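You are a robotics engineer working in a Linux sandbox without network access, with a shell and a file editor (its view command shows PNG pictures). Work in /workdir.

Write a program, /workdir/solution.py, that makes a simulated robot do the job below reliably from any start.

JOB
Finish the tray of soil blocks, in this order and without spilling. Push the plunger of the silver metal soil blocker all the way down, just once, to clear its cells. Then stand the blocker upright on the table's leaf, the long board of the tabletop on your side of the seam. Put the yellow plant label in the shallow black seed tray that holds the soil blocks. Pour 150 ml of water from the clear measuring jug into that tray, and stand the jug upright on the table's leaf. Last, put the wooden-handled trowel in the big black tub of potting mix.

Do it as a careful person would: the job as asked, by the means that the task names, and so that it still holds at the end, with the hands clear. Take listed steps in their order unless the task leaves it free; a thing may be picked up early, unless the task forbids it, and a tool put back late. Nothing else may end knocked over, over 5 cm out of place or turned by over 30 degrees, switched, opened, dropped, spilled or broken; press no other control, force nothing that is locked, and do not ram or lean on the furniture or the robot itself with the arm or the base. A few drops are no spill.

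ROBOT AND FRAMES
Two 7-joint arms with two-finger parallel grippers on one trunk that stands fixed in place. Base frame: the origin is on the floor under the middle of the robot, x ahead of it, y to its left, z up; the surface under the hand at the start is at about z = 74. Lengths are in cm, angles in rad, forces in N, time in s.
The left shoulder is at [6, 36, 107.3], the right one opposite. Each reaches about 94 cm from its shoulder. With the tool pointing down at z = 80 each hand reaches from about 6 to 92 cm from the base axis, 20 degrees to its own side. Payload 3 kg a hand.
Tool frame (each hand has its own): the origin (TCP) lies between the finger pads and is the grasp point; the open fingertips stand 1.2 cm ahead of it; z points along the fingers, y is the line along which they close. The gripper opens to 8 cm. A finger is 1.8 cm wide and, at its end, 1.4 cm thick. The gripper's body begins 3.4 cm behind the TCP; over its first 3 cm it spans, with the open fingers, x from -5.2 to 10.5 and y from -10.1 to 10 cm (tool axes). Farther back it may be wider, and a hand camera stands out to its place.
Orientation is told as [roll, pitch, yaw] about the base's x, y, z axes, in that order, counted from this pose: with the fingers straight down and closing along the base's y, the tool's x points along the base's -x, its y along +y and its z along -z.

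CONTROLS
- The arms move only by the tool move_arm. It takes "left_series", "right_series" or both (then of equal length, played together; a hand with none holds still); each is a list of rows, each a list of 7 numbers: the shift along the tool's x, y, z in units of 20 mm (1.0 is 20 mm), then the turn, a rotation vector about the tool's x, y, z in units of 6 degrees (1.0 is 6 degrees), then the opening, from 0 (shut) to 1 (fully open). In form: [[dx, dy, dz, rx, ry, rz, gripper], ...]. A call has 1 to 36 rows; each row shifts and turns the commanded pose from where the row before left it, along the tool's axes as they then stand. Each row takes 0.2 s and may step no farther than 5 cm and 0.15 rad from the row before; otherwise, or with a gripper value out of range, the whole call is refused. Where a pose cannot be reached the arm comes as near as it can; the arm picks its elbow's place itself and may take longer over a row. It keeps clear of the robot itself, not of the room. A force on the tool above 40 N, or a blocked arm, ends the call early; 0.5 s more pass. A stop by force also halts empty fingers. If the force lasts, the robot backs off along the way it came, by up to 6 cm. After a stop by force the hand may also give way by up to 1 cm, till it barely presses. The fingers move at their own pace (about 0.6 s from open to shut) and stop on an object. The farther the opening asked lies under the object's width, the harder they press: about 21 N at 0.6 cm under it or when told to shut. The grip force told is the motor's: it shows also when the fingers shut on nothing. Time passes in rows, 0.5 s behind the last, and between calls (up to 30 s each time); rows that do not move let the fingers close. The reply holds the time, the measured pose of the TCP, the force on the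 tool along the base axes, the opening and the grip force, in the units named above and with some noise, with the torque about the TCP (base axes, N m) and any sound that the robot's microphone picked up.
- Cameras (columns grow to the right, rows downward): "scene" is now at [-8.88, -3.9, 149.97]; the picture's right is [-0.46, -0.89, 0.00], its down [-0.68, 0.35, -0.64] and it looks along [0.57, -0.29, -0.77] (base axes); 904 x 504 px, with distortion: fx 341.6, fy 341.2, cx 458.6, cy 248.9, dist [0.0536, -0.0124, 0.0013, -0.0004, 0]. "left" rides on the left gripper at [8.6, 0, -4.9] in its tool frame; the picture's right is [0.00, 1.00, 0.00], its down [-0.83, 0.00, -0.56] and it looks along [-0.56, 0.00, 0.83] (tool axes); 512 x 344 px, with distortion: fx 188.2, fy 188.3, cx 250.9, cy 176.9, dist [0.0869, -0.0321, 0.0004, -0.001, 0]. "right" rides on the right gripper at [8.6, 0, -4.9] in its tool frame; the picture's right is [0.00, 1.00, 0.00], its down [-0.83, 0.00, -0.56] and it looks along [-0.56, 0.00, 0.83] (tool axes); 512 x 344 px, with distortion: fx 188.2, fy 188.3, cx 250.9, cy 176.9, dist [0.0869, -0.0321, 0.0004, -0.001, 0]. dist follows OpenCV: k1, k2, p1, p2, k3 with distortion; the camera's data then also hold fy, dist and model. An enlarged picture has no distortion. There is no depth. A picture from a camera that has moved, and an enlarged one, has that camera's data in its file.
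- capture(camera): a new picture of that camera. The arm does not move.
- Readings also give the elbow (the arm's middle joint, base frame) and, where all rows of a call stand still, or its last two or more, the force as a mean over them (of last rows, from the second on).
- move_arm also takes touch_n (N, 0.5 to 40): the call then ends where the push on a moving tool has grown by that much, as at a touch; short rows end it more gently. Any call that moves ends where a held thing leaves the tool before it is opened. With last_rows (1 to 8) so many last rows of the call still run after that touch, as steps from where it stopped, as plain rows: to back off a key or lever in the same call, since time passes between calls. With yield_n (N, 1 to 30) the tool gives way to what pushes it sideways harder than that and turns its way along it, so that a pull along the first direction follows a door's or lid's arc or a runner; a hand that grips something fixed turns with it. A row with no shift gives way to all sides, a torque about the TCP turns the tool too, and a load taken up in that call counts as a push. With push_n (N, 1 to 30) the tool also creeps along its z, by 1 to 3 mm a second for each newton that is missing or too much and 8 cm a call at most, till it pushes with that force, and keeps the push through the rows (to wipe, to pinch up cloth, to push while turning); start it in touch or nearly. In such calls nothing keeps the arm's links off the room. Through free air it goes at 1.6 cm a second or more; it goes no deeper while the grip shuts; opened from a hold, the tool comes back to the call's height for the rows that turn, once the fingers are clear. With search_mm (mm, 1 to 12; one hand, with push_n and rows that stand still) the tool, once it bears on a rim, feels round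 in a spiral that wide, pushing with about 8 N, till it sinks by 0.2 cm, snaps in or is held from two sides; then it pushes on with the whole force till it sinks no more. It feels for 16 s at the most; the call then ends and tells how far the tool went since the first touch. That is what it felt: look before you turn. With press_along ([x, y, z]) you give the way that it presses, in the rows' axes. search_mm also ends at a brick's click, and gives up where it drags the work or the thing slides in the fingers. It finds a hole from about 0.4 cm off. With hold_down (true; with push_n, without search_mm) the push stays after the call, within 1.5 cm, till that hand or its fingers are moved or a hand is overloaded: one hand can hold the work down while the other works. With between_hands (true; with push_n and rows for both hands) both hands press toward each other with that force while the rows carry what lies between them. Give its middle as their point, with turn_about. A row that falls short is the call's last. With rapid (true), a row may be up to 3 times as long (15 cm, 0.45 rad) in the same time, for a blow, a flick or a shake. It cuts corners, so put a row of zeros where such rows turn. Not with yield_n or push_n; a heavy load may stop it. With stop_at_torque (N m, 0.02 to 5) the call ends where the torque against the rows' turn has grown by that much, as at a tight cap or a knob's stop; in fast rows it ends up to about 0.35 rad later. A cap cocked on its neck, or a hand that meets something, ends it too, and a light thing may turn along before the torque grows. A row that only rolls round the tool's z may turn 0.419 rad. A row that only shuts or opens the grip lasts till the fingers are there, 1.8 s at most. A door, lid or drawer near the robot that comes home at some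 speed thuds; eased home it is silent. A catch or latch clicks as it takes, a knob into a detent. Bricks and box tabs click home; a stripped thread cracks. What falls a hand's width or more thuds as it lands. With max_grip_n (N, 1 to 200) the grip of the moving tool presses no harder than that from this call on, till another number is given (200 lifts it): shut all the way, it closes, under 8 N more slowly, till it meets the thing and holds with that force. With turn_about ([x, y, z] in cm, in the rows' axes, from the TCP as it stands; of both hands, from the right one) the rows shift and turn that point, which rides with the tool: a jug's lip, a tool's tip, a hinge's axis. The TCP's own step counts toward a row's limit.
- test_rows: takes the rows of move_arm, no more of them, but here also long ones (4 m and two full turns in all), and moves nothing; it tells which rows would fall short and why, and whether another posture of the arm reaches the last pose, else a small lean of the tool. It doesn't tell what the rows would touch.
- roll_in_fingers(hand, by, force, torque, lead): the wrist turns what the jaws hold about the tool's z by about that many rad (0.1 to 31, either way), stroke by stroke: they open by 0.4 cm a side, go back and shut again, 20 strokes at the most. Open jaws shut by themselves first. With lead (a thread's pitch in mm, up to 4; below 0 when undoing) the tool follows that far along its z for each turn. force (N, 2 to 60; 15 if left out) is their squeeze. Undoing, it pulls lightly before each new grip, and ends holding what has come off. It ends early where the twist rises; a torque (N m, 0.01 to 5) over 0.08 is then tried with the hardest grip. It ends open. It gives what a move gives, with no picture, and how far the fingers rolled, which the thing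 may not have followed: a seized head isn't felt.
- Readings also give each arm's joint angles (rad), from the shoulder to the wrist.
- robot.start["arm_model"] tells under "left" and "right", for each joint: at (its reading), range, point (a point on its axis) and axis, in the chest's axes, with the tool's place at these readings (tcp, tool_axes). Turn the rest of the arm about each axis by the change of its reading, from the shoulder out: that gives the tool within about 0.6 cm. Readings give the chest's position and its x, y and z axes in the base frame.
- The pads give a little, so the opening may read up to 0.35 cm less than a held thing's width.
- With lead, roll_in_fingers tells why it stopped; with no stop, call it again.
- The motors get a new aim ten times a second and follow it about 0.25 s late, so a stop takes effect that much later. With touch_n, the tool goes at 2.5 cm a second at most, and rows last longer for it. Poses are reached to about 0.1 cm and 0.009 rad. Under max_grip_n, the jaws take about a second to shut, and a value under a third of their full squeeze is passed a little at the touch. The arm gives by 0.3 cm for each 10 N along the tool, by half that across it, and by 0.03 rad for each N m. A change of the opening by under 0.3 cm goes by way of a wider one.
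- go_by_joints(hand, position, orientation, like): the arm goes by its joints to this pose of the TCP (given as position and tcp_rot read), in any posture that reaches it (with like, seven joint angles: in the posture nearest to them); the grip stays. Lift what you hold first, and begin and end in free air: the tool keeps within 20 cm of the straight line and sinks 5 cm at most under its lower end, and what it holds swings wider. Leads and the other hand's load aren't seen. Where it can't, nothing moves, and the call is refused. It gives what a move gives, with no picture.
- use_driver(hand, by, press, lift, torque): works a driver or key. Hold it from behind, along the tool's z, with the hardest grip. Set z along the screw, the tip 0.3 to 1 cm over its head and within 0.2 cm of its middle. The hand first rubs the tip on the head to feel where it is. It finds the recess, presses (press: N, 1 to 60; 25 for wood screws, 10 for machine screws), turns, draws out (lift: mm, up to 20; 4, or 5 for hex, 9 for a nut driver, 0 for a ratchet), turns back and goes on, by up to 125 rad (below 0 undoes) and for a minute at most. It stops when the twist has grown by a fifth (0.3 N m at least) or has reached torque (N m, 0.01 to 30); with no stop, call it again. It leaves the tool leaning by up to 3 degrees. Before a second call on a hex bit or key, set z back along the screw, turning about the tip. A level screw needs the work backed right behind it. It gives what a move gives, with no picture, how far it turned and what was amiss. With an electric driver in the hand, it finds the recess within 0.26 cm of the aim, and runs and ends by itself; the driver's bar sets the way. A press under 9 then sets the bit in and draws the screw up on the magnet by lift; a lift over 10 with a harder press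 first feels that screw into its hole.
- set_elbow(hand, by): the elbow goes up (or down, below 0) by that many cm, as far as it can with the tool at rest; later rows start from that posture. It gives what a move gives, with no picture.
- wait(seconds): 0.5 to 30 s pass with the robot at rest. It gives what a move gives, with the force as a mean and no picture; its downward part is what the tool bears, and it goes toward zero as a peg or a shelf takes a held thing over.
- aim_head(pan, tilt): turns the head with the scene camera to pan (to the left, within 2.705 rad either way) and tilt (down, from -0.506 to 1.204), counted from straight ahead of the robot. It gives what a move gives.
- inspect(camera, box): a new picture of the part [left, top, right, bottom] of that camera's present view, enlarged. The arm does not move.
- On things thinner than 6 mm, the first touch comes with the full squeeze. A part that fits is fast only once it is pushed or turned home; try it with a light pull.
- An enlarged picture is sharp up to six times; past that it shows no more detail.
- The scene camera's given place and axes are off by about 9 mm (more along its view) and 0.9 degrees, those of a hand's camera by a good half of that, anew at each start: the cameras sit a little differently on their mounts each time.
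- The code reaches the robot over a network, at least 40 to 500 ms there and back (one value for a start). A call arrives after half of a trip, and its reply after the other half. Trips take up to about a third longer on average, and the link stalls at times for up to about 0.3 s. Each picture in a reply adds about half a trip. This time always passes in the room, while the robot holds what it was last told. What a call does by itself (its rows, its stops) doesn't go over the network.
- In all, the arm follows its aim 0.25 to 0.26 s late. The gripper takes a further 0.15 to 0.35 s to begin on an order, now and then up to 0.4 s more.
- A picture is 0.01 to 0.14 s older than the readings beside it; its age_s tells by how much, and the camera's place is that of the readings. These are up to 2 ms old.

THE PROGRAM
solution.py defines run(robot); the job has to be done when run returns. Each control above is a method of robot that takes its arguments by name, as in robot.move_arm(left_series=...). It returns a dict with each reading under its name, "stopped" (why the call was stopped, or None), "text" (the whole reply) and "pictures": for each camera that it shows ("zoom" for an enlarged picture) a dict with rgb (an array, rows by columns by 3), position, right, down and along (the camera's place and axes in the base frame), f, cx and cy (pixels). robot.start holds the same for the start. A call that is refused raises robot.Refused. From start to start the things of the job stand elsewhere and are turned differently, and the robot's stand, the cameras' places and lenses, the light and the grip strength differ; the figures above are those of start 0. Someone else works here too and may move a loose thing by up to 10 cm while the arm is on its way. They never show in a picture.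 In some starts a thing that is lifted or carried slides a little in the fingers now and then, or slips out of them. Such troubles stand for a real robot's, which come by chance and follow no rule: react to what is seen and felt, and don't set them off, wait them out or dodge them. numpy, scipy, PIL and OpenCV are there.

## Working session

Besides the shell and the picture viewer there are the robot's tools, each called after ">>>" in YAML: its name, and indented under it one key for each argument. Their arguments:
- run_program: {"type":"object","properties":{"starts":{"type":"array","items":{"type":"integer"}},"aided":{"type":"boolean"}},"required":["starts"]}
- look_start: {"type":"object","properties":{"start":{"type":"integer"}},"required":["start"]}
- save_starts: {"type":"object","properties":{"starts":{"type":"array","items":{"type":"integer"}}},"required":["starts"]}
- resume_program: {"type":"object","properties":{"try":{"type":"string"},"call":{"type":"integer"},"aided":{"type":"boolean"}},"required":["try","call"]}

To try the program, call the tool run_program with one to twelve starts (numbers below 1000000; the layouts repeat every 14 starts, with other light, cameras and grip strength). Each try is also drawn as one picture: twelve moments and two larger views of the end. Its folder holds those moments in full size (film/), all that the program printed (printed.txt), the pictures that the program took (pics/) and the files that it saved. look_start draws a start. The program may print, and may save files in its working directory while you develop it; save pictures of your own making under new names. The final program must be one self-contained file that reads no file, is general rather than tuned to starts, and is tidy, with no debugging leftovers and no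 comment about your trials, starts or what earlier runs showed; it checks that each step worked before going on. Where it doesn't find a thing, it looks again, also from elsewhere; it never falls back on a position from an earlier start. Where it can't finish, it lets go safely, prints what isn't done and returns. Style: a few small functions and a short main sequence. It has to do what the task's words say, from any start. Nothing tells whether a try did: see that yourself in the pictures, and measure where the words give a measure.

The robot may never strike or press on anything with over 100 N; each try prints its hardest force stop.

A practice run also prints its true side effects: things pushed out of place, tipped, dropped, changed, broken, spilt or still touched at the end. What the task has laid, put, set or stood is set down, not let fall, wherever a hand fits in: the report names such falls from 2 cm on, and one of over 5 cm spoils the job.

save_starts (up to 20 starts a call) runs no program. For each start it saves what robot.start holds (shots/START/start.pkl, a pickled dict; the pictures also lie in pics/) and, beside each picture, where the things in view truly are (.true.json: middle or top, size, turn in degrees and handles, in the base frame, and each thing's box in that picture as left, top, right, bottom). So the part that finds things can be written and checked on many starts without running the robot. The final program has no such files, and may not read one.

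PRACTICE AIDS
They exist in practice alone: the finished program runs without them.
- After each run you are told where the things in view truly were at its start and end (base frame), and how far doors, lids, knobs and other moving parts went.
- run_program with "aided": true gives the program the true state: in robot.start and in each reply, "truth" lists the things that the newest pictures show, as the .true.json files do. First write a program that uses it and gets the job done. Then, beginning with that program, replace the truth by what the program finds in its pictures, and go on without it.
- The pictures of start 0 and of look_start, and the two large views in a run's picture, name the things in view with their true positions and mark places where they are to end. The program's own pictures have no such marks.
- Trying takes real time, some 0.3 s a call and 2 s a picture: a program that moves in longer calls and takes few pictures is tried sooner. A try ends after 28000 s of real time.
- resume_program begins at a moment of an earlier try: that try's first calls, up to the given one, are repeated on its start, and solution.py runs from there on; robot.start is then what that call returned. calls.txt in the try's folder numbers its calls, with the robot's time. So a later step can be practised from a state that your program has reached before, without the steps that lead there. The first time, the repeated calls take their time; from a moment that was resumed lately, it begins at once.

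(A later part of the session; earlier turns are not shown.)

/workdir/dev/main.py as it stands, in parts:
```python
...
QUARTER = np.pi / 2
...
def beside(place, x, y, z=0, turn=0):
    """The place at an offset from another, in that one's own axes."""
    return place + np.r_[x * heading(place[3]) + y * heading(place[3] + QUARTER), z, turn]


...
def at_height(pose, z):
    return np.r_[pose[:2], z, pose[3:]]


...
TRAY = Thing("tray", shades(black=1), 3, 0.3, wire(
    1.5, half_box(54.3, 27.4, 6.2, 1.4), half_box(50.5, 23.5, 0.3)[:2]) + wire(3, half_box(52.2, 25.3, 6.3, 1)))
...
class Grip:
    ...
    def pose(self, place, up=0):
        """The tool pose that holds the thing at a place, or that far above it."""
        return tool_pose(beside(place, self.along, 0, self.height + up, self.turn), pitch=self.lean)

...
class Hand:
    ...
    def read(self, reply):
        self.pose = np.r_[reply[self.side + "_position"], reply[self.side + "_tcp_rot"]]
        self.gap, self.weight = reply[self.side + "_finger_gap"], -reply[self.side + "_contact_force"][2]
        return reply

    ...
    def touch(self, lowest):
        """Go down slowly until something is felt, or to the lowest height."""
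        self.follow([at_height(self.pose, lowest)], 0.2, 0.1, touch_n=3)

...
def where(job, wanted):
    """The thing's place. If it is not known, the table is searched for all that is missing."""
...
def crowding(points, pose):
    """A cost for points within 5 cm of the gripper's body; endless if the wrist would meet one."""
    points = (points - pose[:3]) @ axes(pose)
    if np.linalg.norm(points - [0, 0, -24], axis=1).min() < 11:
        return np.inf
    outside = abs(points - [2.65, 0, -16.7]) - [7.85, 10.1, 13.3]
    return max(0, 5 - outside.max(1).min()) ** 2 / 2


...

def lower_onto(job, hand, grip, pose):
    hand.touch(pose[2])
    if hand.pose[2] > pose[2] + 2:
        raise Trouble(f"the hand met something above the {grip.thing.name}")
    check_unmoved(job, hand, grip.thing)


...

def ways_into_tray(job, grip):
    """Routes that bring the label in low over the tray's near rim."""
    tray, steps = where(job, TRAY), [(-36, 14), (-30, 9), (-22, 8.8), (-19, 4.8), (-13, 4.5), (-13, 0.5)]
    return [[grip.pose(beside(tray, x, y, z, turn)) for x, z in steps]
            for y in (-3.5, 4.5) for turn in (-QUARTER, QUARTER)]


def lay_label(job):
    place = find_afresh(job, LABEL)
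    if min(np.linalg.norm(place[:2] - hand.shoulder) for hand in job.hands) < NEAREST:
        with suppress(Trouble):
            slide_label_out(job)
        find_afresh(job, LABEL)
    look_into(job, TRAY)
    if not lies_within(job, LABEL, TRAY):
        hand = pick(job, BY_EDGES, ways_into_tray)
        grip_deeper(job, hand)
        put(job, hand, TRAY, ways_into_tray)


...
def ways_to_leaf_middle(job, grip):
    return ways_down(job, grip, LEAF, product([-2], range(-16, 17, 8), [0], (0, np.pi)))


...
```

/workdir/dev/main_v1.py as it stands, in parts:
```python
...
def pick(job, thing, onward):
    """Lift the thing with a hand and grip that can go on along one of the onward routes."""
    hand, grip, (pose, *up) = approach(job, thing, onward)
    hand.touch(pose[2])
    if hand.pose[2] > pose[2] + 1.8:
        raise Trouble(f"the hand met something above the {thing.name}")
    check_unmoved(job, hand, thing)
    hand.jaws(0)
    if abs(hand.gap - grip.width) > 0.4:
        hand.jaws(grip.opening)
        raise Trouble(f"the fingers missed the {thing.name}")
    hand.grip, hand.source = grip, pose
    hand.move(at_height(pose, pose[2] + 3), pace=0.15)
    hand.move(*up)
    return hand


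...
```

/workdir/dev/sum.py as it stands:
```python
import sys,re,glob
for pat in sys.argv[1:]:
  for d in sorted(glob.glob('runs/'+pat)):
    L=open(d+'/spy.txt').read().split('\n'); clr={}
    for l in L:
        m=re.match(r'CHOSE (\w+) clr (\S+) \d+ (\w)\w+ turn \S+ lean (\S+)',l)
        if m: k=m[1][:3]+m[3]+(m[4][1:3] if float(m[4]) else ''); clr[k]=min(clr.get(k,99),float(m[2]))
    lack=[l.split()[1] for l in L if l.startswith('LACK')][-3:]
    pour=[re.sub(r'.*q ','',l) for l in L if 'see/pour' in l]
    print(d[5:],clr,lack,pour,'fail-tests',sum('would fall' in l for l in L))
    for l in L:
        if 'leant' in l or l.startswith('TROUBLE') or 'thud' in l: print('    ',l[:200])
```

>>> run_program:
  starts: [128,129,131,135,132,137,141,153]
  aided: true

```text
start 128: the program ran to its end; ended at 63 s after 24 calls; force stops 0; side effects: none; picture: runs/028_start128/film.png
truly, at the start (base frame, cm): soil blocker plunger middle [74.4, 11.8, 85.1], slid to -0.0 (shut 0.0, open 5.3); soil blocker middle [74.3, 11.8, 83.2], turned -180.0 degrees; table leaf top [40.0, 30.0, 74.0], turned 180.0 degrees; plant label middle [42.5, 42.6, 74.1], turned -55.0 degrees; seed tray middle [86.3, 11.0, 77.2], turned 176.0 degrees; measuring jug middle [33.1, -7.5, 81.2], turned 0.0 degrees; garden trowel middle [38.1, -24.7, 74.6], turned -90.0 degrees; mixing tub middle [84.9, -24.5, 81.8], turned 178.0 degrees
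truly, at the end (base frame, cm): soil blocker plunger middle [74.4, 11.7, 85.1], slid to -0.0 (shut 0.0, open 5.3); soil blocker middle [74.4, 11.7, 83.2], turned 179.0 degrees; table leaf top [40.0, 30.0, 74.0], turned 180.0 degrees; plant label middle [42.5, 42.6, 74.1], turned -55.0 degrees; seed tray middle [86.3, 11.0, 77.2], turned 176.0 degrees; measuring jug middle [33.1, -7.5, 81.2], turned 0.0 degrees; garden trowel middle [38.1, -24.7, 74.6], turned -90.0 degrees; mixing tub middle [84.9, -24.5, 81.8], turned 178.0 degrees
truly, parts that move: soil blocker plunger slides from 0 (shut) to 53 (open) mm: -0 at the start, -0 to 53 on the way, -0 at the end
clear_blocker: the plunger did not go all the way down
clear_blocker: the plunger may be pushed only once
clear_blocker: the plunger may be pushed only once
clear_blocker: the plunger may be pushed only once
clear_blocker: the plunger may be pushed only once
clear_blocker: the plunger may be pushed only once
clear_blocker: the plunger may be pushed only once
clear_blocker: the plunger may be pushed only once
clear_blocker: the plunger may be pushed only once
clear_blocker: the plunger may be pushed only once
Not done: clear_blocker, stand_blocker, lay_label, water_tray, lay_trowel

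start 129: the program ran to its end; ended at 64 s after 24 calls; force stops 0; side effects: none; picture: runs/028_start129/film.png
truly, at the start (base frame, cm): soil blocker plunger middle [69.4, 11.8, 85.1], slid to -0.0 (shut 0.0, open 5.3); soil blocker middle [69.3, 11.8, 83.2], turned -180.0 degrees; table leaf top [35.0, 30.0, 74.0], turned 180.0 degrees; plant label middle [31.2, 12.2, 74.1], turned -89.0 degrees; seed tray middle [81.3, 11.0, 77.2], turned 176.0 degrees; measuring jug middle [28.9, -9.2, 81.2], turned -40.0 degrees; garden trowel middle [33.1, -24.7, 74.6], turned -90.0 degrees; mixing tub middle [79.9, -24.5, 81.8], turned 178.0 degrees
truly, at the end (base frame, cm): soil blocker plunger middle [69.4, 11.7, 85.1], slid to -0.0 (shut 0.0, open 5.3); soil blocker middle [69.4, 11.7, 83.2], turned 179.0 degrees; table leaf top [35.0, 30.0, 74.0], turned 180.0 degrees; plant label middle [31.2, 12.2, 74.1], turned -89.0 degrees; seed tray middle [81.3, 11.0, 77.2], turned 176.0 degrees; measuring jug middle [28.9, -9.2, 81.2], turned -40.0 degrees; garden trowel middle [33.1, -24.7, 74.6], turned -90.0 degrees; mixing tub middle [79.9, -24.5, 81.8], turned 178.0 degrees
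truly, parts that move: soil blocker plunger slides from 0 (shut) to 53 (open) mm: -0 at the start, -0 to 53 on the way, -0 at the end
clear_blocker: the plunger did not go all the way down
clear_blocker: the plunger may be pushed only once
clear_blocker: the plunger may be pushed only once
clear_blocker: the plunger may be pushed only once
clear_blocker: the plunger may be pushed only once
clear_blocker: the plunger may be pushed only once
clear_blocker: the plunger may be pushed only once
clear_blocker: the plunger may be pushed only once
clear_blocker: the plunger may be pushed only once
clear_blocker: the plunger may be pushed only once
Not done: clear_blocker, stand_blocker, lay_label, water_tray, lay_trowel

start 131: the program ran to its end; ended at 72 s after 24 calls; force stops 0; side effects: none; picture: runs/028_start131/film.png
truly, at the start (base frame, cm): soil blocker plunger middle [74.4, 6.8, 85.1], slid to -0.0 (shut 0.0, open 5.3); soil blocker middle [74.3, 6.8, 83.2], turned -180.0 degrees; table leaf top [40.0, 25.0, 74.0], turned 180.0 degrees; plant label middle [37.6, 27.0, 74.1], turned 118.0 degrees; seed tray middle [86.3, 6.0, 77.2], turned 176.0 degrees; measuring jug middle [33.0, 1.7, 81.2], turned 143.0 degrees; garden trowel middle [38.1, -29.7, 74.6], turned -90.0 degrees; mixing tub middle [84.9, -29.5, 81.8], turned 178.0 degrees
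truly, at the end (base frame, cm): soil blocker plunger middle [74.4, 6.7, 85.1], slid to -0.0 (shut 0.0, open 5.3); soil blocker middle [74.4, 6.7, 83.2], turned 179.0 degrees; table leaf top [40.0, 25.0, 74.0], turned 180.0 degrees; plant label middle [37.6, 27.0, 74.1], turned 118.0 degrees; seed tray middle [86.3, 5.9, 77.2], turned 176.0 degrees; measuring jug middle [33.0, 1.7, 81.2], turned 143.0 degrees; garden trowel middle [38.1, -29.7, 74.6], turned -90.0 degrees; mixing tub middle [84.9, -29.5, 81.8], turned 178.0 degrees
truly, parts that move: soil blocker plunger slides from 0 (shut) to 53 (open) mm: -0 at the start, -0 to 53 on the way, -0 at the end
clear_blocker: the plunger did not go all the way down
clear_blocker: the plunger may be pushed only once
clear_blocker: the plunger may be pushed only once
clear_blocker: the plunger may be pushed only once
clear_blocker: the plunger may be pushed only once
clear_blocker: the plunger may be pushed only once
clear_blocker: the plunger may be pushed only once
clear_blocker: the plunger may be pushed only once
clear_blocker: the plunger may be pushed only once
clear_blocker: the plunger may be pushed only once
Not done: clear_blocker, stand_blocker, lay_label, water_tray, lay_trowel

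start 135: the program ran to its end; ended at 65 s after 24 calls; force stops 0; side effects: none; picture: runs/028_start135/film.png
truly, at the start (base frame, cm): soil blocker plunger middle [69.4, 11.8, 85.1], slid to -0.0 (shut 0.0, open 5.3); soil blocker middle [69.3, 11.8, 83.2], turned -180.0 degrees; table leaf top [35.0, 30.0, 74.0], turned 180.0 degrees; plant label middle [42.2, 26.1, 74.1], turned -116.0 degrees; seed tray middle [81.3, 11.0, 77.2], turned 176.0 degrees; measuring jug middle [32.4, -8.9, 81.2], turned -59.0 degrees; garden trowel middle [33.1, -24.7, 74.6], turned -90.0 degrees; mixing tub middle [79.9, -24.5, 81.8], turned 178.0 degrees
truly, at the end (base frame, cm): soil blocker plunger middle [69.4, 11.7, 85.1], slid to -0.0 (shut 0.0, open 5.3); soil blocker middle [69.3, 11.7, 83.2], turned 179.0 degrees; table leaf top [35.0, 30.0, 74.0], turned 180.0 degrees; plant label middle [42.2, 26.1, 74.1], turned -116.0 degrees; seed tray middle [81.3, 11.0, 77.2], turned 176.0 degrees; measuring jug middle [32.4, -8.9, 81.2], turned -59.0 degrees; garden trowel middle [33.1, -24.7, 74.6], turned -90.0 degrees; mixing tub middle [79.9, -24.5, 81.8], turned 178.0 degrees
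truly, parts that move: soil blocker plunger slides from 0 (shut) to 53 (open) mm: -0 at the start, -0 to 53 on the way, -0 at the end
clear_blocker: the plunger did not go all the way down
clear_blocker: the plunger may be pushed only once
clear_blocker: the plunger may be pushed only once
clear_blocker: the plunger may be pushed only once
clear_blocker: the plunger may be pushed only once
clear_blocker: the plunger may be pushed only once
clear_blocker: the plunger may be pushed only once
clear_blocker: the plunger may be pushed only once
clear_blocker: the plunger may be pushed only once
clear_blocker: the plunger may be pushed only once
Not done: clear_blocker, stand_blocker, lay_label, water_tray, lay_trowel

start 132: the program ran to its end; ended at 71 s after 27 calls; force stops 0; side effects: none; picture: runs/028_start132/film.png
truly, at the start (base frame, cm): soil blocker plunger middle [74.4, 11.8, 85.1], slid to -0.0 (shut 0.0, open 5.3); soil blocker middle [74.3, 11.8, 83.2], turned -180.0 degrees; table leaf top [40.0, 30.0, 74.0], turned -180.0 degrees; plant label middle [35.2, 43.9, 74.1], turned -9.0 degrees; seed tray middle [86.3, 11.0, 77.2], turned 176.0 degrees; measuring jug middle [36.0, 1.5, 81.2], turned 68.0 degrees; garden trowel middle [38.1, -24.7, 74.6], turned -90.0 degrees; mixing tub middle [84.9, -24.5, 81.8], turned 178.0 degrees
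truly, at the end (base frame, cm): soil blocker plunger middle [74.4, 11.7, 85.1], slid to -0.0 (shut 0.0, open 5.3); soil blocker middle [74.4, 11.7, 83.2], turned 179.0 degrees; table leaf top [40.0, 30.0, 74.0], turned -180.0 degrees; plant label middle [35.2, 43.9, 74.1], turned -9.0 degrees; seed tray middle [86.3, 11.0, 77.2], turned 176.0 degrees; measuring jug middle [36.0, 1.5, 81.2], turned 68.0 degrees; garden trowel middle [38.1, -24.7, 74.6], turned -90.0 degrees; mixing tub middle [84.9, -24.5, 81.8], turned 178.0 degrees
truly, parts that move: soil blocker plunger slides from 0 (shut) to 53 (open) mm: -0 at the start, -0 to 53 on the way, -0 at the end
clear_blocker: the plunger did not go all the way down
clear_blocker: the plunger may be pushed only once
clear_blocker: the plunger may be pushed only once
clear_blocker: the plunger may be pushed only once
clear_blocker: the plunger may be pushed only once
clear_blocker: the plunger may be pushed only once
clear_blocker: the plunger may be pushed only once
clear_blocker: the plunger may be pushed only once
clear_blocker: the plunger may be pushed only once
clear_blocker: the plunger may be pushed only once
Not done: clear_blocker, stand_blocker, lay_label, water_tray, lay_trowel

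start 137: the program ran to its end; ended at 715 s after 197 calls; force stops 1, the hardest at 40 N; side effects: none; picture: runs/028_start137/film.png
truly, at the start (base frame, cm): soil blocker plunger middle [69.4, 21.8, 85.1], slid to -0.0 (shut 0.0, open 5.3); soil blocker middle [69.3, 21.8, 83.2], turned -180.0 degrees; table leaf top [35.0, 40.0, 74.0], turned 180.0 degrees; plant label middle [22.7, 23.3, 74.1], turned 72.0 degrees; seed tray middle [81.3, 21.0, 77.2], turned 176.0 degrees; measuring jug middle [26.5, 1.2, 81.2], turned 121.0 degrees; garden trowel middle [33.1, -14.7, 74.6], turned -90.0 degrees; mixing tub middle [79.9, -14.5, 81.8], turned 178.0 degrees
truly, at the end (base frame, cm): soil blocker plunger middle [35.7, 83.5, 84.7], slid to -0.0 (shut 0.0, open 5.3); soil blocker middle [35.6, 83.5, 82.7], turned 180.0 degrees; table leaf top [35.0, 40.0, 74.0], turned 180.0 degrees; seed tray middle [81.3, 21.0, 77.2], turned 176.0 degrees; measuring jug middle [37.6, 53.4, 81.2], turned -3.0 degrees; garden trowel middle [70.7, -14.5, 82.9], turned -92.0 degrees; mixing tub middle [79.9, -14.5, 81.8], turned 178.0 degrees
truly, parts that move: soil blocker plunger slides from 0 (shut) to 53 (open) mm: -0 at the start, -0 to 53 on the way, -0 at the end
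All done.

start 141: the program ran to its end; ended at 686 s after 192 calls; force stops 0; side effects: none; picture: runs/028_start141/film.png
truly, at the start (base frame, cm): soil blocker plunger middle [74.4, 6.8, 85.1], slid to -0.0 (shut 0.0, open 5.3); soil blocker middle [74.3, 6.8, 83.2], turned -180.0 degrees; table leaf top [40.0, 25.0, 74.0], turned 180.0 degrees; plant label middle [43.2, 42.0, 74.1], turned 59.0 degrees; seed tray middle [86.3, 6.0, 77.2], turned 176.0 degrees; measuring jug middle [32.8, -16.0, 81.2], turned 171.0 degrees; garden trowel middle [38.1, -29.7, 74.6], turned -90.0 degrees; mixing tub middle [84.9, -29.5, 81.8], turned 178.0 degrees
truly, at the end (base frame, cm): soil blocker plunger middle [39.0, 68.6, 84.7], slid to -0.0 (shut 0.0, open 5.3); soil blocker middle [38.9, 68.6, 82.7], turned 179.0 degrees; table leaf top [40.0, 25.0, 74.0], turned 180.0 degrees; seed tray middle [86.4, 6.0, 77.2], turned 176.0 degrees; measuring jug middle [41.4, 38.8, 81.2], turned -5.0 degrees; garden trowel middle [75.6, -29.3, 82.9], turned -91.0 degrees; mixing tub middle [84.9, -29.5, 81.8], turned 178.0 degrees
truly, parts that move: soil blocker plunger slides from 0 (shut) to 53 (open) mm: -0 at the start, -0 to 53 on the way, -0 at the end
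All done.

start 153: the program ran to its end; ended at 615 s after 181 calls; force stops 1, the hardest at 40 N; side effects: none; picture: runs/028_start153/film.png
truly, at the start (base frame, cm): soil blocker plunger middle [74.4, 6.8, 85.1], slid to -0.0 (shut 0.0, open 5.3); soil blocker middle [74.3, 6.8, 83.2], turned -180.0 degrees; table leaf top [40.0, 25.0, 74.0], turned 180.0 degrees; plant label middle [32.2, 24.1, 74.1], turned -178.0 degrees; seed tray middle [86.3, 6.0, 77.2], turned 176.0 degrees; measuring jug middle [37.5, -7.7, 81.2], turned 29.0 degrees; garden trowel middle [38.1, -29.7, 74.6], turned -90.0 degrees; mixing tub middle [84.9, -29.5, 81.8], turned 178.0 degrees
truly, at the end (base frame, cm): soil blocker plunger middle [39.1, 67.1, 84.7], slid to -0.0 (shut 0.0, open 5.3); soil blocker middle [39.0, 67.1, 82.7], turned 180.0 degrees; table leaf top [40.0, 25.0, 74.0], turned 180.0 degrees; plant label middle [73.4, 11.2, 74.5], turned 86.0 degrees; seed tray middle [86.3, 6.0, 77.2], turned 176.0 degrees; measuring jug middle [40.8, 36.9, 81.2], turned -2.0 degrees; garden trowel middle [75.7, -29.4, 82.9], turned -91.0 degrees; mixing tub middle [84.9, -29.5, 81.8], turned 178.0 degrees
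truly, parts that move: soil blocker plunger slides from 0 (shut) to 53 (open) mm: -0 at the start, -0 to 53 on the way, -0 at the end
All done.
```

```bash
cd /workdir; python3 dev/sum.py '028_*' | uniq -c | cut -c1-230
```

```text
      1 028_start128 {'blol': 5.0} [] [] fail-tests 0
      1      TROUBLE Trouble('the plunger did not go all the way down')
      9      TROUBLE Trouble('the plunger may be pushed only once')
      1 028_start129 {'blol': 5.0} [] [] fail-tests 0
      1      TROUBLE Trouble('the plunger did not go all the way down')
      9      TROUBLE Trouble('the plunger may be pushed only once')
      1 028_start131 {'blol': 5.0} [] [] fail-tests 0
      1      TROUBLE Trouble('the plunger did not go all the way down')
      9      TROUBLE Trouble('the plunger may be pushed only once')
      1 028_start132 {'blol': 5.0} [] [] fail-tests 0
      1      TROUBLE Trouble('the plunger did not go all the way down')
      9      TROUBLE Trouble('the plunger may be pushed only once')
      1 028_start135 {'blol': 5.0} [] [] fail-tests 0
      1      TROUBLE Trouble('the plunger did not go all the way down')
      9      TROUBLE Trouble('the plunger may be pushed only once')
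      1 028_start137 {'blol': 5.0, 'labr.6': 2.1, 'labl': 1.3, 'jugl': 2.8, 'tror': 5.0} ['4.7', '-4.4', '-6.5'] ['0.43 err [-0.27  0.11 -0.26] 0.4s'] fail-tests 9
      1 028_start141 {'blol': 5.0, 'labl': 2.1, 'jugl': 1.4, 'tror': 5.0} ['16.0', '-1.4', '2.7'] ['0.42 err [ 0.07 -0.23  0.  ] 0.4s'] fail-tests 8
      1 028_start153 {'blol': 5.0, 'labl.6': 5.0, 'labl': -2.2, 'jugl': -0.5, 'tror': 5.0} ['25.1', '-0.4', '0.7'] ['0.42 err [ 0.54 -0.11 -0.05] 0.4s'] fail-tests 0
```

```bash
cd /workdir; ./sp 028_start128 "STEP clear" "TROUBLE" 175 | tail -9; python3 - <<'E'
import glob,re
for d in sorted(glob.glob('runs/02[128]_*')):
    L=open(d+'/spy.txt').read().split('\n'); i=[k for k,l in enumerate(L) if 'check_unmoved/clear' in l][0]
    M=[l for l in L[:i] if l.startswith('  #')][-1:]+[l for l in L[i:] if l.startswith('  #')][:4]
    print(d[5:],[ (float(re.findall(r'\[(.*?)\]',l)[0].split(',')[2]), round(float(re.findall(r'\[(.*?)\]',l)[2].split(',')[2]))) for l in M])
E
```

```text
FIT check_unmoved/clear_blocker blocker [74.51 11.82 74.    0.  ] q 0.42 err [0.21 0.02 0.04] 0.1s
  #18 move l 44.3 [74.29 11.58 96.71] [-0.00 -0.00 -0.00] [-3.1 0.2 15.1] gap 0.01 31.0 q [0.4 0.7 -0.1 1.4 0.1 1.1 0.3] 
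  #19 move l 46.4 [74.3 11.58 96.7] [-0.00 -0.00 -0.00] [-5.23 0.75 21.15] gap 0.01 31.0 q [0.4 0.7 -0.1 1.4 0.1 1.1 0.3] 
  #20 move l 50.4 [74.42 17.05 96.16] [-0.24 -0.00 -0.00] [-4.82 2.45 22.33] gap 0.01 30.7 q [0.2 0.6 0.0 1.5 0.3 1.0 0.1] 
      TRUE soil blocker [74.4 14.0 83.6] 179.0 15
  #21 move l 54.3 [74.38 11.52 96.68] [0.0 -0.00 -0.00] [-3.15 0.68 22.18] gap 0.01 31.0 q [0.4 0.7 -0.1 1.4 0.1 1.1 0.3] 
      TRUE soil blocker [74.4 11.7 83.2] 179.0 0
  #22 move l 57.6 [74.16 11.61 102.61] [0.0 -0.00 -0.00] [-0.2 -0.8 -0.6] gap 0.01 30.8 q [0.4 0.6 -0.1 1.3 0.0 1.2 0.3] 
TROUBLE Trouble('the plunger did not go all the way down')
021_start126 [(101.43, 2), (97.1, 14), (96.68, 19), (96.18, 22), (96.69, 22)]
021_start137 [(101.46, 2), (97.19, 13), (96.68, 19), (96.05, 22), (96.68, 23)]
022_start127 [(101.45, 3), (97.22, 13), (96.69, 19), (96.16, 22), (96.7, 22)]
022_start128 [(101.44, 3), (97.16, 14), (96.67, 19), (96.15, 23), (96.69, 22)]
022_start129 [(101.4, 3), (97.21, 14), (96.69, 19), (96.13, 21), (96.68, 23)]
022_start130 [(101.37, 3), (97.08, 14), (96.69, 20), (96.16, 22), (96.69, 23)]
022_start131 [(101.41, 2), (97.22, 14), (96.69, 19), (96.13, 22), (96.71, 23)]
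022_start132 [(101.36, 3), (97.19, 13), (96.71, 19), (96.16, 22), (96.72, 23)]
022_start133 [(101.41, 2), (97.26, 13), (96.67, 18), (96.07, 22), (96.67, 22)]
022_start134 [(101.41, 2), (97.18, 14), (96.71, 19), (96.09, 22), (96.7, 23)]
022_start135 [(101.41, 3), (97.08, 14), (96.68, 20), (96.16, 23), (96.67, 23)]
022_start136 [(101.43, 3), (97.07, 14), (96.66, 19), (96.18, 23), (96.64, 22)]
022_start138 [(101.37, 2), (97.14, 13), (96.7, 20), (96.13, 22), (96.69, 22)]
022_start139 [(101.38, 2), (97.19, 14), (96.7, 19), (96.19, 22), (96.69, 22)]
028_start128 [(100.92, 4), (96.71, 15), (96.7, 21), (96.16, 22), (96.68, 22)]
028_start129 [(100.62, 5), (96.69, 22), (96.69, 22), (96.11, 22), (96.69, 22)]
028_start131 [(100.57, 4), (96.69, 22), (96.69, 22), (96.12, 22), (96.69, 23)]
028_start132 [(100.88, 5), (96.72, 17), (96.72, 21), (96.14, 23), (96.72, 22)]
028_start135 [(100.62, 4), (96.67, 21), (96.67, 22), (96.16, 22), (96.67, 22)]
028_start137 [(101.0, 4), (96.74, 15), (96.69, 21), (96.05, 22), (96.67, 22)]
028_start141 [(101.47, 2), (97.25, 13), (96.67, 19), (96.15, 22), (96.68, 23)]
028_start153 [(101.43, 2), (97.13, 13), (96.71, 19), (96.15, 23), (96.69, 23)]
```

```bash
cd /workdir; ./sp 028_start141 "STEP water" "LACK" 150 | grep -v "would fall" | cut -c1-125; ./sp 028_start153 "STEP lay_label" "STEP water" 170 | grep -E "CHOSE|TRUE pl" | head
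```

```text
STEP water_tray
  #84 move l 236.1 [47.95 51.79 119.75] [0.00 -0.00 0.00] [0.2 -0.1 0.2] gap 4.79 0.0 q [0.5 -0.5 -0.7 2.1 -0.3 1.4 -0.1] 
  #85 go_b l 237.8 [48.0 52.03 120.01] [0.00 -0.00 0.00] [-0.3 0.3 -0.7] gap 4.79 0.0 q [0.1 -0.4 -0.4 2.1 -0.1 1.4 -0.2] 
FIT where/find_afresh jug [ 33.67 -15.75  74.    -3.3 ] q 0.45 err [-0.81  0.52 -0.13] 8.4s
CHOSE jug clr 5.0 40 left turn 1.57 lean 0.00 [ 25.77 -14.48  95.9    0.     0.    -1.73] [30.72  6.86 85.4   0.    0.    4.7
  #93 move l 257.7 [25.3 -14.39 96.29] [-0.00 0.0 -1.73] [0.0 0.1 0.4] gap 7.98 0.0 q [0.8 0.1 0.4 2.2 -0.1 0.8 -0.5] 
FIT see/approach jug [ 34.19 -16.17  74.    -3.26] q 0.52 err [-0.29  0.09  1.96] 1.3s
CHOSE jug clr 5.0 40 left turn 1.57 lean 0.00 [ 26.25 -15.19  95.9    0.     0.    -1.69] [30.72  6.86 85.4   0.    0.    4.7
  #96 move l 261.1 [26.52 -15.27 95.8] [-0.00 -0.00 -1.69] [-0.1 -0.4 0.4] gap 7.98 0.1 q [0.8 0.2 0.4 2.2 -0.1 0.8 -0.4] 
  #97 move l 269.2 [26.45 -15.29 88.55] [-0.00 0.0 -1.69] [-0.3 0.3 0.5] gap 7.98 0.1 q [0.9 0.3 0.3 2.2 -0.1 0.6 -0.4] 
  #98 move l 273.2 [26.58 -15.38 85.35] [-0.00 0.0 -1.69] [0.2 0.0 0.6] gap 7.98 0.1 q [0.9 0.4 0.3 2.2 -0.2 0.6 -0.4] 
FIT check_unmoved/lower_onto jug [ 34.14 -16.22  74.    -3.26] q 0.36 err [-0.34  0.05  1.96] 0.1s
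  #100 move l 276.0 [26.63 -15.37 85.41] [-0.00 -0.00 -1.69] [0.16 0.55 1.83] gap 4.86 36.0 q [0.9 0.4 0.3 2.2 -0.2 0.6 -0.4]
  #101 move l 278.3 [26.09 -15.18 88.86] [0.0 0.00 -1.69] [-0.3 -0.9 -5.4] gap 4.81 34.3 q [0.9 0.3 0.3 2.2 -0.1 0.6 -0.4] 
      TRUE measuring jug [32.2 -15.9 84.5] 170.0 1
  #102 move l 279.6 [26.19 -15.25 89.75] [-0.00 0.00 -1.69] [0.6 0.2 -4.1] gap 4.81 34.5 q [0.9 0.3 0.3 2.2 -0.1 0.7 -0.4] 
      TRUE measuring jug [32.3 -15.9 85.4] 170.0 1
CHOSE jug clr 5.0 10 left turn 1.57 lean 0.00 [30.72  6.86 89.9   0.    0.    4.7 ] [30.72  6.86 85.4   0.    0.    4.7 ] r [
  #104 move l 284.1 [30.99 6.85 89.96] [0.00 -0.00 -1.58] [0.8 0.3 -4.5] gap 4.81 34.7 q [0.7 -0.2 0.2 2.8 0.1 0.5 -0.8] 
      TRUE measuring jug [37.2 6.8 85.6] 177.0 1
  #105 move l 289.8 [30.86 6.92 85.63] [0.01 0.00 -1.57] [-0.6 0.7 -5.1] gap 4.81 34.2 q [0.7 -0.0 0.2 2.8 -0.0 0.4 -0.7] sto
      TRUE measuring jug [37.0 6.9 81.3] 177.0 1
  #106 move l 291.9 [30.87 6.92 85.63] [0.00 -0.00 -1.58] [0.03 0.19 -0.52] gap 7.99 0.0 q [0.7 -0.0 0.2 2.8 0.0 0.4 -0.7] 
  #107 move l 293.9 [30.79 6.94 89.08] [0.01 0.00 -1.58] [-0.4 -0.6 0.6] gap 7.99 0.0 q [0.7 -0.1 0.2 2.8 0.0 0.5 -0.7] 
  #108 move l 295.6 [30.73 6.97 95.59] [0.01 0.00 -1.58] [-0.3 0.6 -0.6] gap 7.99 0.0 q [0.7 -0.3 0.2 2.7 0.1 0.7 -0.8] 
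FIT see/put jug [38.39  6.81 74.   -3.18] q 0.51 err [-0.31 -0.    0.86] 1.4s
CHOSE jug clr 1.4 4 left turn -1.57 lean 0.00 [30.4   7.11 95.9   0.    0.   -4.75] [76.33  8.61 97.1   1.22  0.   -0.93] r [
  #113 move l 306.4 [30.47 7.12 96.05] [0.0 -0.00 1.53] [-0.5 -0.1 0.1] gap 7.99 0.2 q [1.6 -0.5 -0.8 2.7 -0.5 0.8 -3.5] 
FIT see/approach jug [38.53  6.85 74.   -3.18] q 0.51 err [-0.17  0.04  0.86] 1.3s
CHOSE jug clr 1.4 4 left turn -1.57 lean 0.00 [30.54  7.15 95.9   0.    0.   -4.75] [76.33  8.61 97.1   1.22  0.   -0.93] r [
  #118 move l 310.7 [30.63 7.06 95.92] [-0.00 -0.00 1.53] [-0.2 0.2 0.6] gap 7.99 0.1 q [1.6 -0.4 -0.8 2.7 -0.5 0.8 -3.5] 
  #119 move l 318.8 [30.7 6.87 88.63] [-0.00 -0.00 1.53] [0.1 -0.2 0.3] gap 7.99 0.1 q [1.7 -0.2 -0.9 2.8 -0.3 0.5 -3.7] 
  #120 move l 323.0 [30.72 6.98 85.2] [-0.00 -0.00 1.53] [0.4 0.9 0.5] gap 7.99 0.0 q [2.4 -0.1 -1.6 2.8 -0.4 0.4 -3.6] 
FIT check_unmoved/lower_onto jug [38.53  6.9  74.   -3.18] q 0.42 err [-0.17  0.09  0.86] 0.1s
  #122 move l 325.6 [30.74 7.01 85.23] [0.0 0.00 1.53] [0.71 -0.03 0.35] gap 4.85 35.8 q [2.4 -0.1 -1.6 2.8 -0.4 0.4 -3.6] 
  #123 move l 328.1 [30.46 7.33 89.0] [0.00 -0.00 1.53] [-0.5 0.6 -5.7] gap 4.84 33.6 q [2.0 -0.4 -1.3 2.8 -0.6 0.6 -3.4] 
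      TRUE measuring jug [36.6 7.1 84.8] 176.0 2
  #124 move l 329.4 [30.49 7.02 89.79] [-0.00 0.0 1.53] [-0.7 0.3 -5.0] gap 4.84 34.4 q [2.0 -0.4 -1.2 2.8 -0.6 0.6 -3.4] 
      TRUE measuring jug [36.6 6.8 85.6] 176.0 1
CHOSE jug clr 1.4 2 left turn -1.57 lean 0.00 [43.13 15.19 89.9   0.    0.   -0.93] [76.33  8.61 97.1   1.22  0.   -0.93] r [
  #126 move l 338.0 [38.47 11.26 89.9] [0.00 0.0 -2.42] [0.1 0.1 -5.1] gap 4.84 34.1 q [1.6 -0.1 -1.0 2.7 -0.2 0.5 -1.6] 
      TRUE measuring jug [34.5 15.9 85.7] -51.0 2
  #127 move l 346.1 [62.12 13.28 96.86] [0.14 -0.00 -0.93] [-0.1 0.3 -5.7] gap 4.84 33.8 q [1.2 0.4 -0.9 2.0 0.2 0.8 -0.7] 
      TRUE measuring jug [57.8 10.0 91.8] 35.0 10
  #128 move l 349.4 [81.85 12.71 100.13] [0.46 -0.00 -0.93] [0.1 -1.2 -6.5] gap 4.84 34.7 q [0.9 0.9 -0.8 1.3 0.2 0.9 -0.7] 
      TRUE measuring jug [79.0 10.6 93.6] 35.0 28
FIT see/pour tray [86.47  5.77 74.   -0.07] q 0.42 err [ 0.07 -0.23  0.  ] 0.4s
CHOSE jug clr 1.4 2 left turn -1.57 lean 0.00 [ 82.16  12.54 100.23   0.47   0.    -0.94] [76.64  8.52 97.1   1.22  0.   -0.9
  #131 move l 353.2 [80.46 11.51 97.53] [0.78 0.0 -0.93] [0.1 -0.1 -3.3] gap 4.8 34.4 q [1.1 1.0 -1.0 1.5 0.1 0.6 -0.5] 
      TRUE measuring jug [79.4 10.8 90.2] 34.0 47
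LACK 147.5 tilt 45.2 full 4.95
CHOSE label clr 5.0 36 left turn -0.60 lean 0.60 [31.28 23.62 84.9   0.    0.6  -0.57] [43.28 31.62 74.4   0.    0.6  -0.57] r [28 28 37] tw [0.7 0.3] 0.0s
CHOSE label clr 5.0 36 left turn -0.60 lean 0.60 [32.27 24.05 84.9   0.    0.6  -0.57] [44.27 32.05 74.4   0.    0.6  -0.57] r [28 28 38] tw [0.6 0.3] 0.0s
      TRUE plant label [32.5 24.3 74.1] 173.0 0
      TRUE plant label [40.7 30.0 74.1] 174.0 0
      TRUE plant label [39.8 27.9 74.1] 152.0 0
CHOSE label clr -2.2 16 left turn 0.00 lean 0.00 [36.39 28.55 84.7   0.    0.   -0.49] [73.67 13.82 74.7   0.    0.   -1.64] r [31 31 31 31 49 54 62 65 71 71] tw [0.5 -0.
CHOSE label clr -2.2 16 left turn 0.00 lean 0.00 [37.5  29.08 84.7   0.    0.   -0.48] [73.67 13.82 74.7   0.    0.   -1.64] r [32 32 32 32 49 54 62 65 71 71] tw [0.5 -0.
      TRUE plant label [39.8 27.9 76.7] 153.0 0
      TRUE plant label [39.6 28.1 90.9] 153.0 1
CHOSE label clr 5.0 17 left turn 0.00 lean 0.00 [43.66 40.   92.    0.   -0.65 -1.57] [43.66 40.   92.    0.   -0.65 -1.57] r [37] tw [-0.9 -0.9] 0.0s
```

```bash
cd /workdir; cat > dev/ed.py <<'E'
s=open('dev/main.py').read()
def rep(a,b):
    global s
    assert s.count(a)==1,(a,s.count(a)); s=s.replace(a,b); open('dev/main.py','w').write(s)
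def between(a,b,new):
    global s
    i=s.index(a); j=s.index(b,i); s=s[:i]+new+s[j:]; open('dev/main.py','w').write(s)
E
python3 - <<'E'
import sys; sys.path.insert(0,'dev')
from ed import *
rep("[at_height(self.pose, lowest)], 0.2, 0.1, touch_n=3)","[at_height(self.pose, lowest)], max(0.12, (self.pose[2] - lowest) / 35), 0.1, touch_n=3)")
rep('''def lower_onto(job, hand, grip, pose):
    hand.touch(pose[2])
''','''def lower_onto(job, hand, grip, pose):
    hand.touch(pose[2] + 2)
    hand.touch(pose[2])
''')
rep("if hand.pose[2] > pose[2] + 2:","if hand.pose[2] > pose[2] + 1.8:")
rep("[0, 0, -24], axis=1).min() < 11","[0, 0, -25.5], axis=1).min() < 10")
rep("range(-16, 17, 8), [0], (0, np.pi))","range(-16, 17, 8), [0], (-0.6, 0.6))")
between("def ways_into_tray","def lay_label",'''def ways_into_tray(job, grip):
    """Routes that bring the label in low over the near rim, with the hand's camera inside the tray."""
    tray, steps = where(job, TRAY), [(-36, 14), (-30, 9), (-22, 8.8), (-19, 4.8), (-13, 4.5), (-13, 0.5)]
    return [[grip.pose(beside(tray, x, y, z, turn - grip.turn)) for x, z in steps]
            for y, turn in ((-3.5, -QUARTER), (4.5, QUARTER))]


''')
E
grep -E "FIT.*(tub|tray)" runs/028_start153/spy.txt | cut -c1-110; grep -h "FIT where.* tub" runs/02[128]*/spy.txt | sed 's/.*q //' | tr '\n' ';'; ./sp 028_start137 "STEP lay_label" "STEP water" 150 | grep -E "CHOSE|TRUE|fall" | head -24; cp dev/main.py solution.py
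```

```text
FIT where/find_afresh tray [84.22  5.89 74.   -0.07] q 0.53 err [-2.08 -0.11  0.25] 0.9s
FIT where/find_afresh tub [ 84.   -27.01  74.    -0.03] q 0.30 err [-0.9   2.49  0.43] 0.5s
FIT see/look_into tray [86.19  5.99 74.   -0.07] q 0.61 err [-0.11 -0.01  0.25] 0.4s
FIT see/pour tray [86.84  5.89 74.   -0.07] q 0.42 err [ 0.54 -0.11 -0.05] 0.4s
FIT see/look_into tub [ 84.75 -29.45  74.    -0.02] q 0.32 err [-0.15  0.05  0.67] 0.3s
0.34 err [ 2.45 -1.32 -0.12] 0.5s;0.38 err [ 0.73 -1.56 -0.52] 0.5s;0.39 err [0.87 0.57 0.53] 0.5s;0.39 err [ 1.1  -2.03 -0.4 ] 0.5s;0.40 err [ 1.19 -2.06 -0.41] 0.5s;0.39 err [-0.91 -0.88 -1.17] 0.5s;0.32 err [ 2.23 -0.44 -2.01] 0.5s;0.31 err [-2.03  0.49 -0.65] 0.5s;0.31 err [ 2.27 -2.73 -0.67] 0.5s;0.34 err [-0.39  0.93 -0.39] 0.5s;0.37 err [1.04 1.11 0.35] 0.6s;0.32 err [-0.03  1.38 -0.77] 0.5s;0.29 err [-1.33  2.36  0.21] 0.5s;0.36 err [-0.54 -0.61 -0.31] 0.5s;0.39 err [ 1.17 -2.   -0.24] 0.5s;0.39 err [ 1.29 -2.15 -0.17] 0.5s;0.32 err [ 2.23 -0.46 -2.14] 0.5s;0.31 err [-1.99  0.49 -0.84] 0.5s;0.37 err [1.08 1.27 0.16] 0.5s;0.38 err [ 0.7  -1.64 -0.44] 0.5s;0.36 err [-1.28  1.85 -0.41] 0.5s;0.30 err [-0.9   2.49  0.43] 0.5s;  #50 right hand would fall short: row 6 7 8 9 10 (row 6: the arm would meet the other arm; short by 2.5 cm and 0.05 rad; another posture of the arm r
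  #51 right hand would fall short: row 6 7 8 9 10 (row 6: the arm would meet the other arm; short by 0.3 cm and 0.0 rad; another posture of the arm re
  #52 right hand would fall short: row 6 7 8 9 10 (row 6: the arm would meet the other arm; short by 2.5 cm and 0.05 rad; another posture of the arm r
  #53 right hand would fall short: row 6 7 8 9 10 (row 6: the arm would meet the other arm; short by 0.3 cm and 0.0 rad; another posture of the arm re
CHOSE label clr 2.1 36 right turn 2.54 lean 0.60 [23.5  21.94 84.9   0.    0.6   0.66] [35.5  21.94 74.4   0.    0.6   0.66] r [60 60 65] tw [-1.4 -1.
  #58 right hand would fall short: row 3 4 5 6 7 8 (row 3: the arm would meet the other arm; short by 0.1 cm and 0.12 rad; another posture of the arm 
  #59 right hand would fall short: row 3 4 5 6 7 (row 3: the arm would meet the other arm; short by 0.4 cm and 0.17 rad; another posture of the arm re
  #60 right hand would fall short: row 3 4 5 6 7 8 9 10 (row 3: the arm would meet the other arm; short by 0.1 cm and 0.29 rad; another posture of the
  #61 right hand would fall short: row 3 4 5 6 7 (row 3: the arm would meet the other arm; short by 0.4 cm and 0.17 rad; another posture of the arm re
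  #62 right hand would fall short: row 3 4 5 6 7 8 (row 3: the arm would meet the other arm; short by 0.1 cm and 0.12 rad; another posture of the arm 
CHOSE label clr 2.9 36 right turn 2.54 lean 0.60 [22.75 23.3  84.9   0.    0.6   0.67] [34.75 23.3  74.4   0.    0.6   0.67] r [61 61 65] tw [-1.4 -1.
      TRUE plant label [23.1 23.2 74.2] 36.0 3
      TRUE plant label [35.0 23.5 74.2] 36.0 3
      TRUE plant label [35.0 23.5 74.1] 36.0 0
CHOSE label clr 1.3 16 left turn 0.00 lean 0.00 [37.81 23.58 84.7   0.    0.   -2.52] [67.81 20.75 74.7   0.    0.   -1.63] r [34 34 34 34 41 47 54 57
CHOSE label clr 1.9 16 left turn 0.00 lean 0.00 [37.2  25.13 84.7   0.    0.   -2.52] [67.81 20.75 74.7   0.    0.   -1.63] r [33 33 33 33 41 47 54 57
      TRUE plant label [35.0 23.5 76.6] 36.0 0
      TRUE plant label [34.8 23.4 91.0] 36.0 1
CHOSE label clr 5.0 17 left turn 0.00 lean 0.00 [40.38 40.   92.    0.   -0.65 -1.57] [40.38 40.   92.    0.   -0.65 -1.57] r [34] tw [-0.9 -0.9] 0.0s
      TRUE plant label [40.5 37.1 92.7] 90.0 37
CHOSE label clr 2.1 4 left turn 0.00 lean 0.00 [44.85 22.23 88.2   0.    0.   -1.63] [67.81 20.75 74.7   0.    0.   -1.63] r [41 47 54 57 63 63] tw [-
      TRUE plant label [67.6 17.9 78.7] 86.0 1
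      TRUE plant label [67.6 17.8 75.8] 86.0 1
      TRUE plant label [67.6 17.8 74.5] 85.0 0
```

>>> run_program:
  starts: [142]

```text
start 142: the program ran to its end; ended at 256 s after 354 calls; force stops 0; side effects: none; picture: runs/029_start142/film.png
truly, at the start (base frame, cm): soil blocker plunger middle [74.4, 11.8, 85.1], slid to -0.0 (shut 0.0, open 5.3); soil blocker middle [74.3, 11.8, 83.2], turned -180.0 degrees; table leaf top [40.0, 30.0, 74.0], turned 180.0 degrees; plant label middle [42.5, 42.6, 74.1], turned -55.0 degrees; seed tray middle [86.3, 11.0, 77.2], turned 176.0 degrees; measuring jug middle [33.1, -7.5, 81.2], turned 0.0 degrees; garden trowel middle [38.1, -24.7, 74.6], turned -90.0 degrees; mixing tub middle [84.9, -24.5, 81.8], turned 178.0 degrees
truly, at the end (base frame, cm): soil blocker plunger middle [42.9, 73.9, 84.7], slid to -0.0 (shut 0.0, open 5.3); soil blocker middle [42.8, 73.9, 82.7], turned -178.0 degrees; table leaf top [40.0, 30.0, 74.0], turned 180.0 degrees; plant label middle [42.5, 42.6, 74.1], turned -55.0 degrees; seed tray middle [86.3, 11.0, 77.2], turned 176.0 degrees; measuring jug middle [33.1, -7.5, 81.2], turned 0.0 degrees; garden trowel middle [38.1, -24.7, 74.6], turned -90.0 degrees; mixing tub middle [84.9, -24.5, 81.8], turned 178.0 degrees
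truly, parts that move: soil blocker plunger slides from 0 (shut) to 53 (open) mm: -0 at the start, -0 to 53 on the way, -0 at the end
stand_blocker: something is in the way of the blocker
stand_blocker: no arm can make the move with the blocker
stand_blocker: no arm can make the move with the blocker
stand_blocker: no arm can make the move with the blocker
stand_blocker: no arm can make the move with the blocker
stand_blocker: no arm can make the move with the blocker
stand_blocker: no arm can make the move with the blocker
stand_blocker: no arm can make the move with the blocker
stand_blocker: no arm can make the move with the blocker
stand_blocker: no arm can make the move with the blocker
Not done: stand_blocker, lay_label, water_tray, lay_trowel
```

```bash
cd /workdir; sed -n 30,52p runs/029_start142/calls.txt | tr '\n' ';'; ls runs/029_start142/ runs/029_start142/pics | grep -v json | head -30 | tr '\n' ' '; ./mk
```

```text
30 76.3 s move_arm;31 84.4 s move_arm;32 89.0 s move_arm;33 89.3 s capture;34 92.0 s move_arm;35 94.2 s move_arm;36 96.2 s move_arm;37 96.5 s test_rows;38 104.6 s move_arm;39 108.8 s move_arm;40 110.3 s move_arm;41 118.3 s move_arm;42 123.5 s move_arm;43 131.5 s move_arm;44 133.8 s move_arm;45 135.8 s move_arm;46 137.4 s move_arm;47 142.2 s move_arm;48 143.2 s go_by_joints;49 144.5 s aim_head;50 144.8 s capture;51 146.1 s test_rows;52 146.4 s test_rows;runs/029_start142/: calls.txt film film.png pics printed.txt solution.py  runs/029_start142/pics: 000_left.png 000_right.png 000_scene.png 006_left.png 007_right.png 009_scene.png 014_left.png 020_left.png 032_scene.png 036_left.png 042_left.png 065_scene.png 100_scene.png 135_scene.png 170_scene.png 205_scene.png 240_scene.png 275_scene.png 310_scene.png 345_scene.png 
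```

View /workdir/runs/029_start142/film.png

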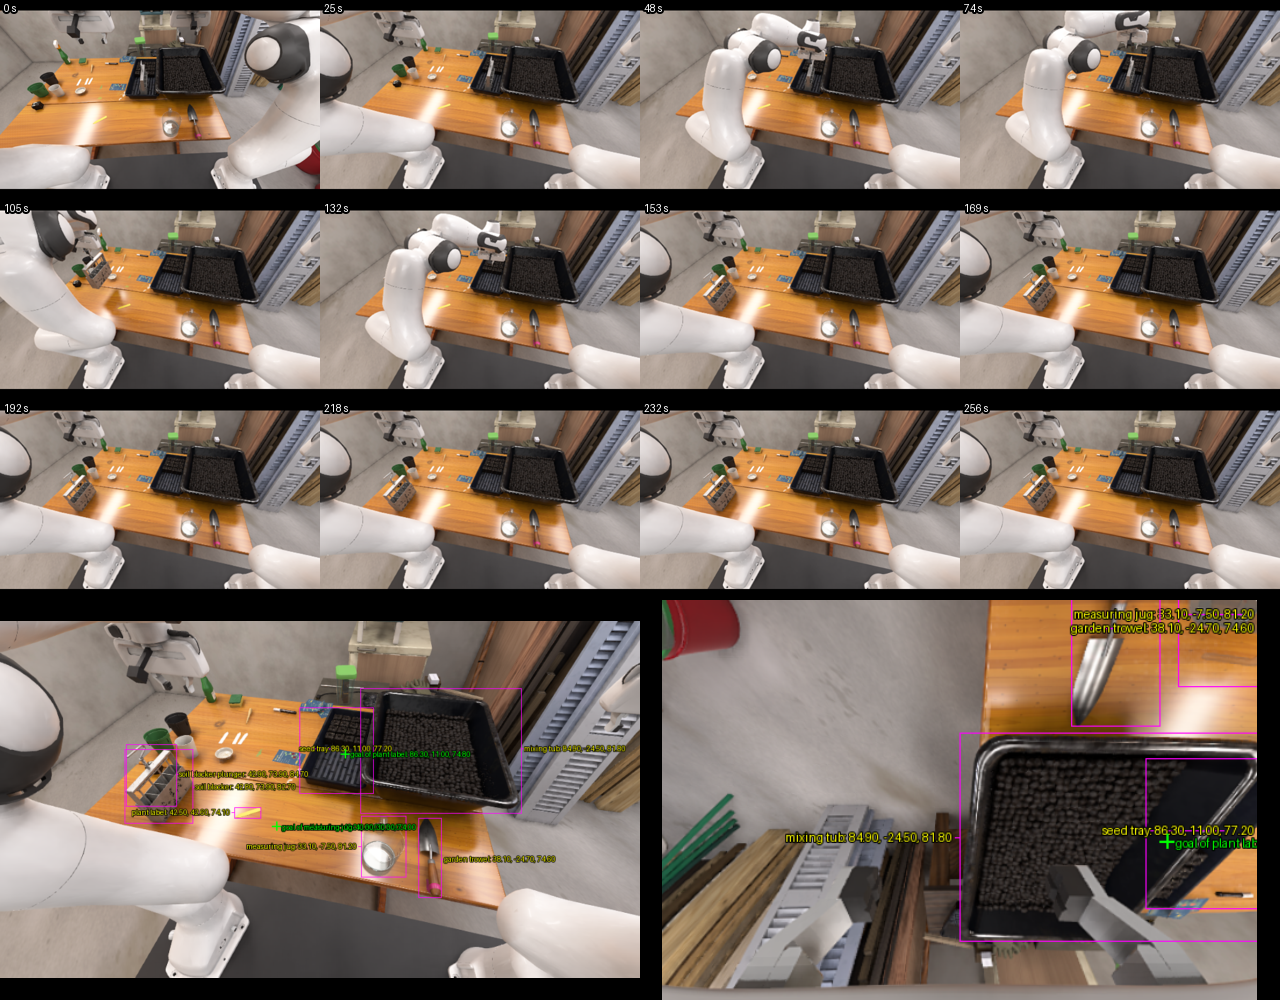

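>>> run_program:
  starts: [142]
  aided: true

```text
start 142: the program ran to its end; ended at 738 s after 196 calls; force stops 0; side effects: none; picture: runs/030_start142/film.png
truly, at the start (base frame, cm): soil blocker plunger middle [74.4, 11.8, 85.1], slid to -0.0 (shut 0.0, open 5.3); soil blocker middle [74.3, 11.8, 83.2], turned -180.0 degrees; table leaf top [40.0, 30.0, 74.0], turned 180.0 degrees; plant label middle [42.5, 42.6, 74.1], turned -55.0 degrees; seed tray middle [86.3, 11.0, 77.2], turned 176.0 degrees; measuring jug middle [33.1, -7.5, 81.2], turned 0.0 degrees; garden trowel middle [38.1, -24.7, 74.6], turned -90.0 degrees; mixing tub middle [84.9, -24.5, 81.8], turned 178.0 degrees
truly, at the end (base frame, cm): soil blocker plunger middle [42.5, 75.4, 84.7], slid to -0.0 (shut 0.0, open 5.3); soil blocker middle [42.4, 75.4, 82.7], turned -177.0 degrees; table leaf top [40.0, 30.0, 74.0], turned 180.0 degrees; plant label middle [72.9, 7.9, 74.5], turned -94.0 degrees; seed tray middle [86.3, 11.0, 77.2], turned 176.0 degrees; measuring jug middle [43.0, 45.5, 81.2], turned 34.0 degrees; garden trowel middle [75.8, -24.3, 82.9], turned -91.0 degrees; mixing tub middle [84.9, -24.5, 81.8], turned 178.0 degrees
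truly, parts that move: soil blocker plunger slides from 0 (shut) to 53 (open) mm: -0 at the start, -0 to 53 on the way, -0 at the end
water_tray: the jug slipped out
All done.
```

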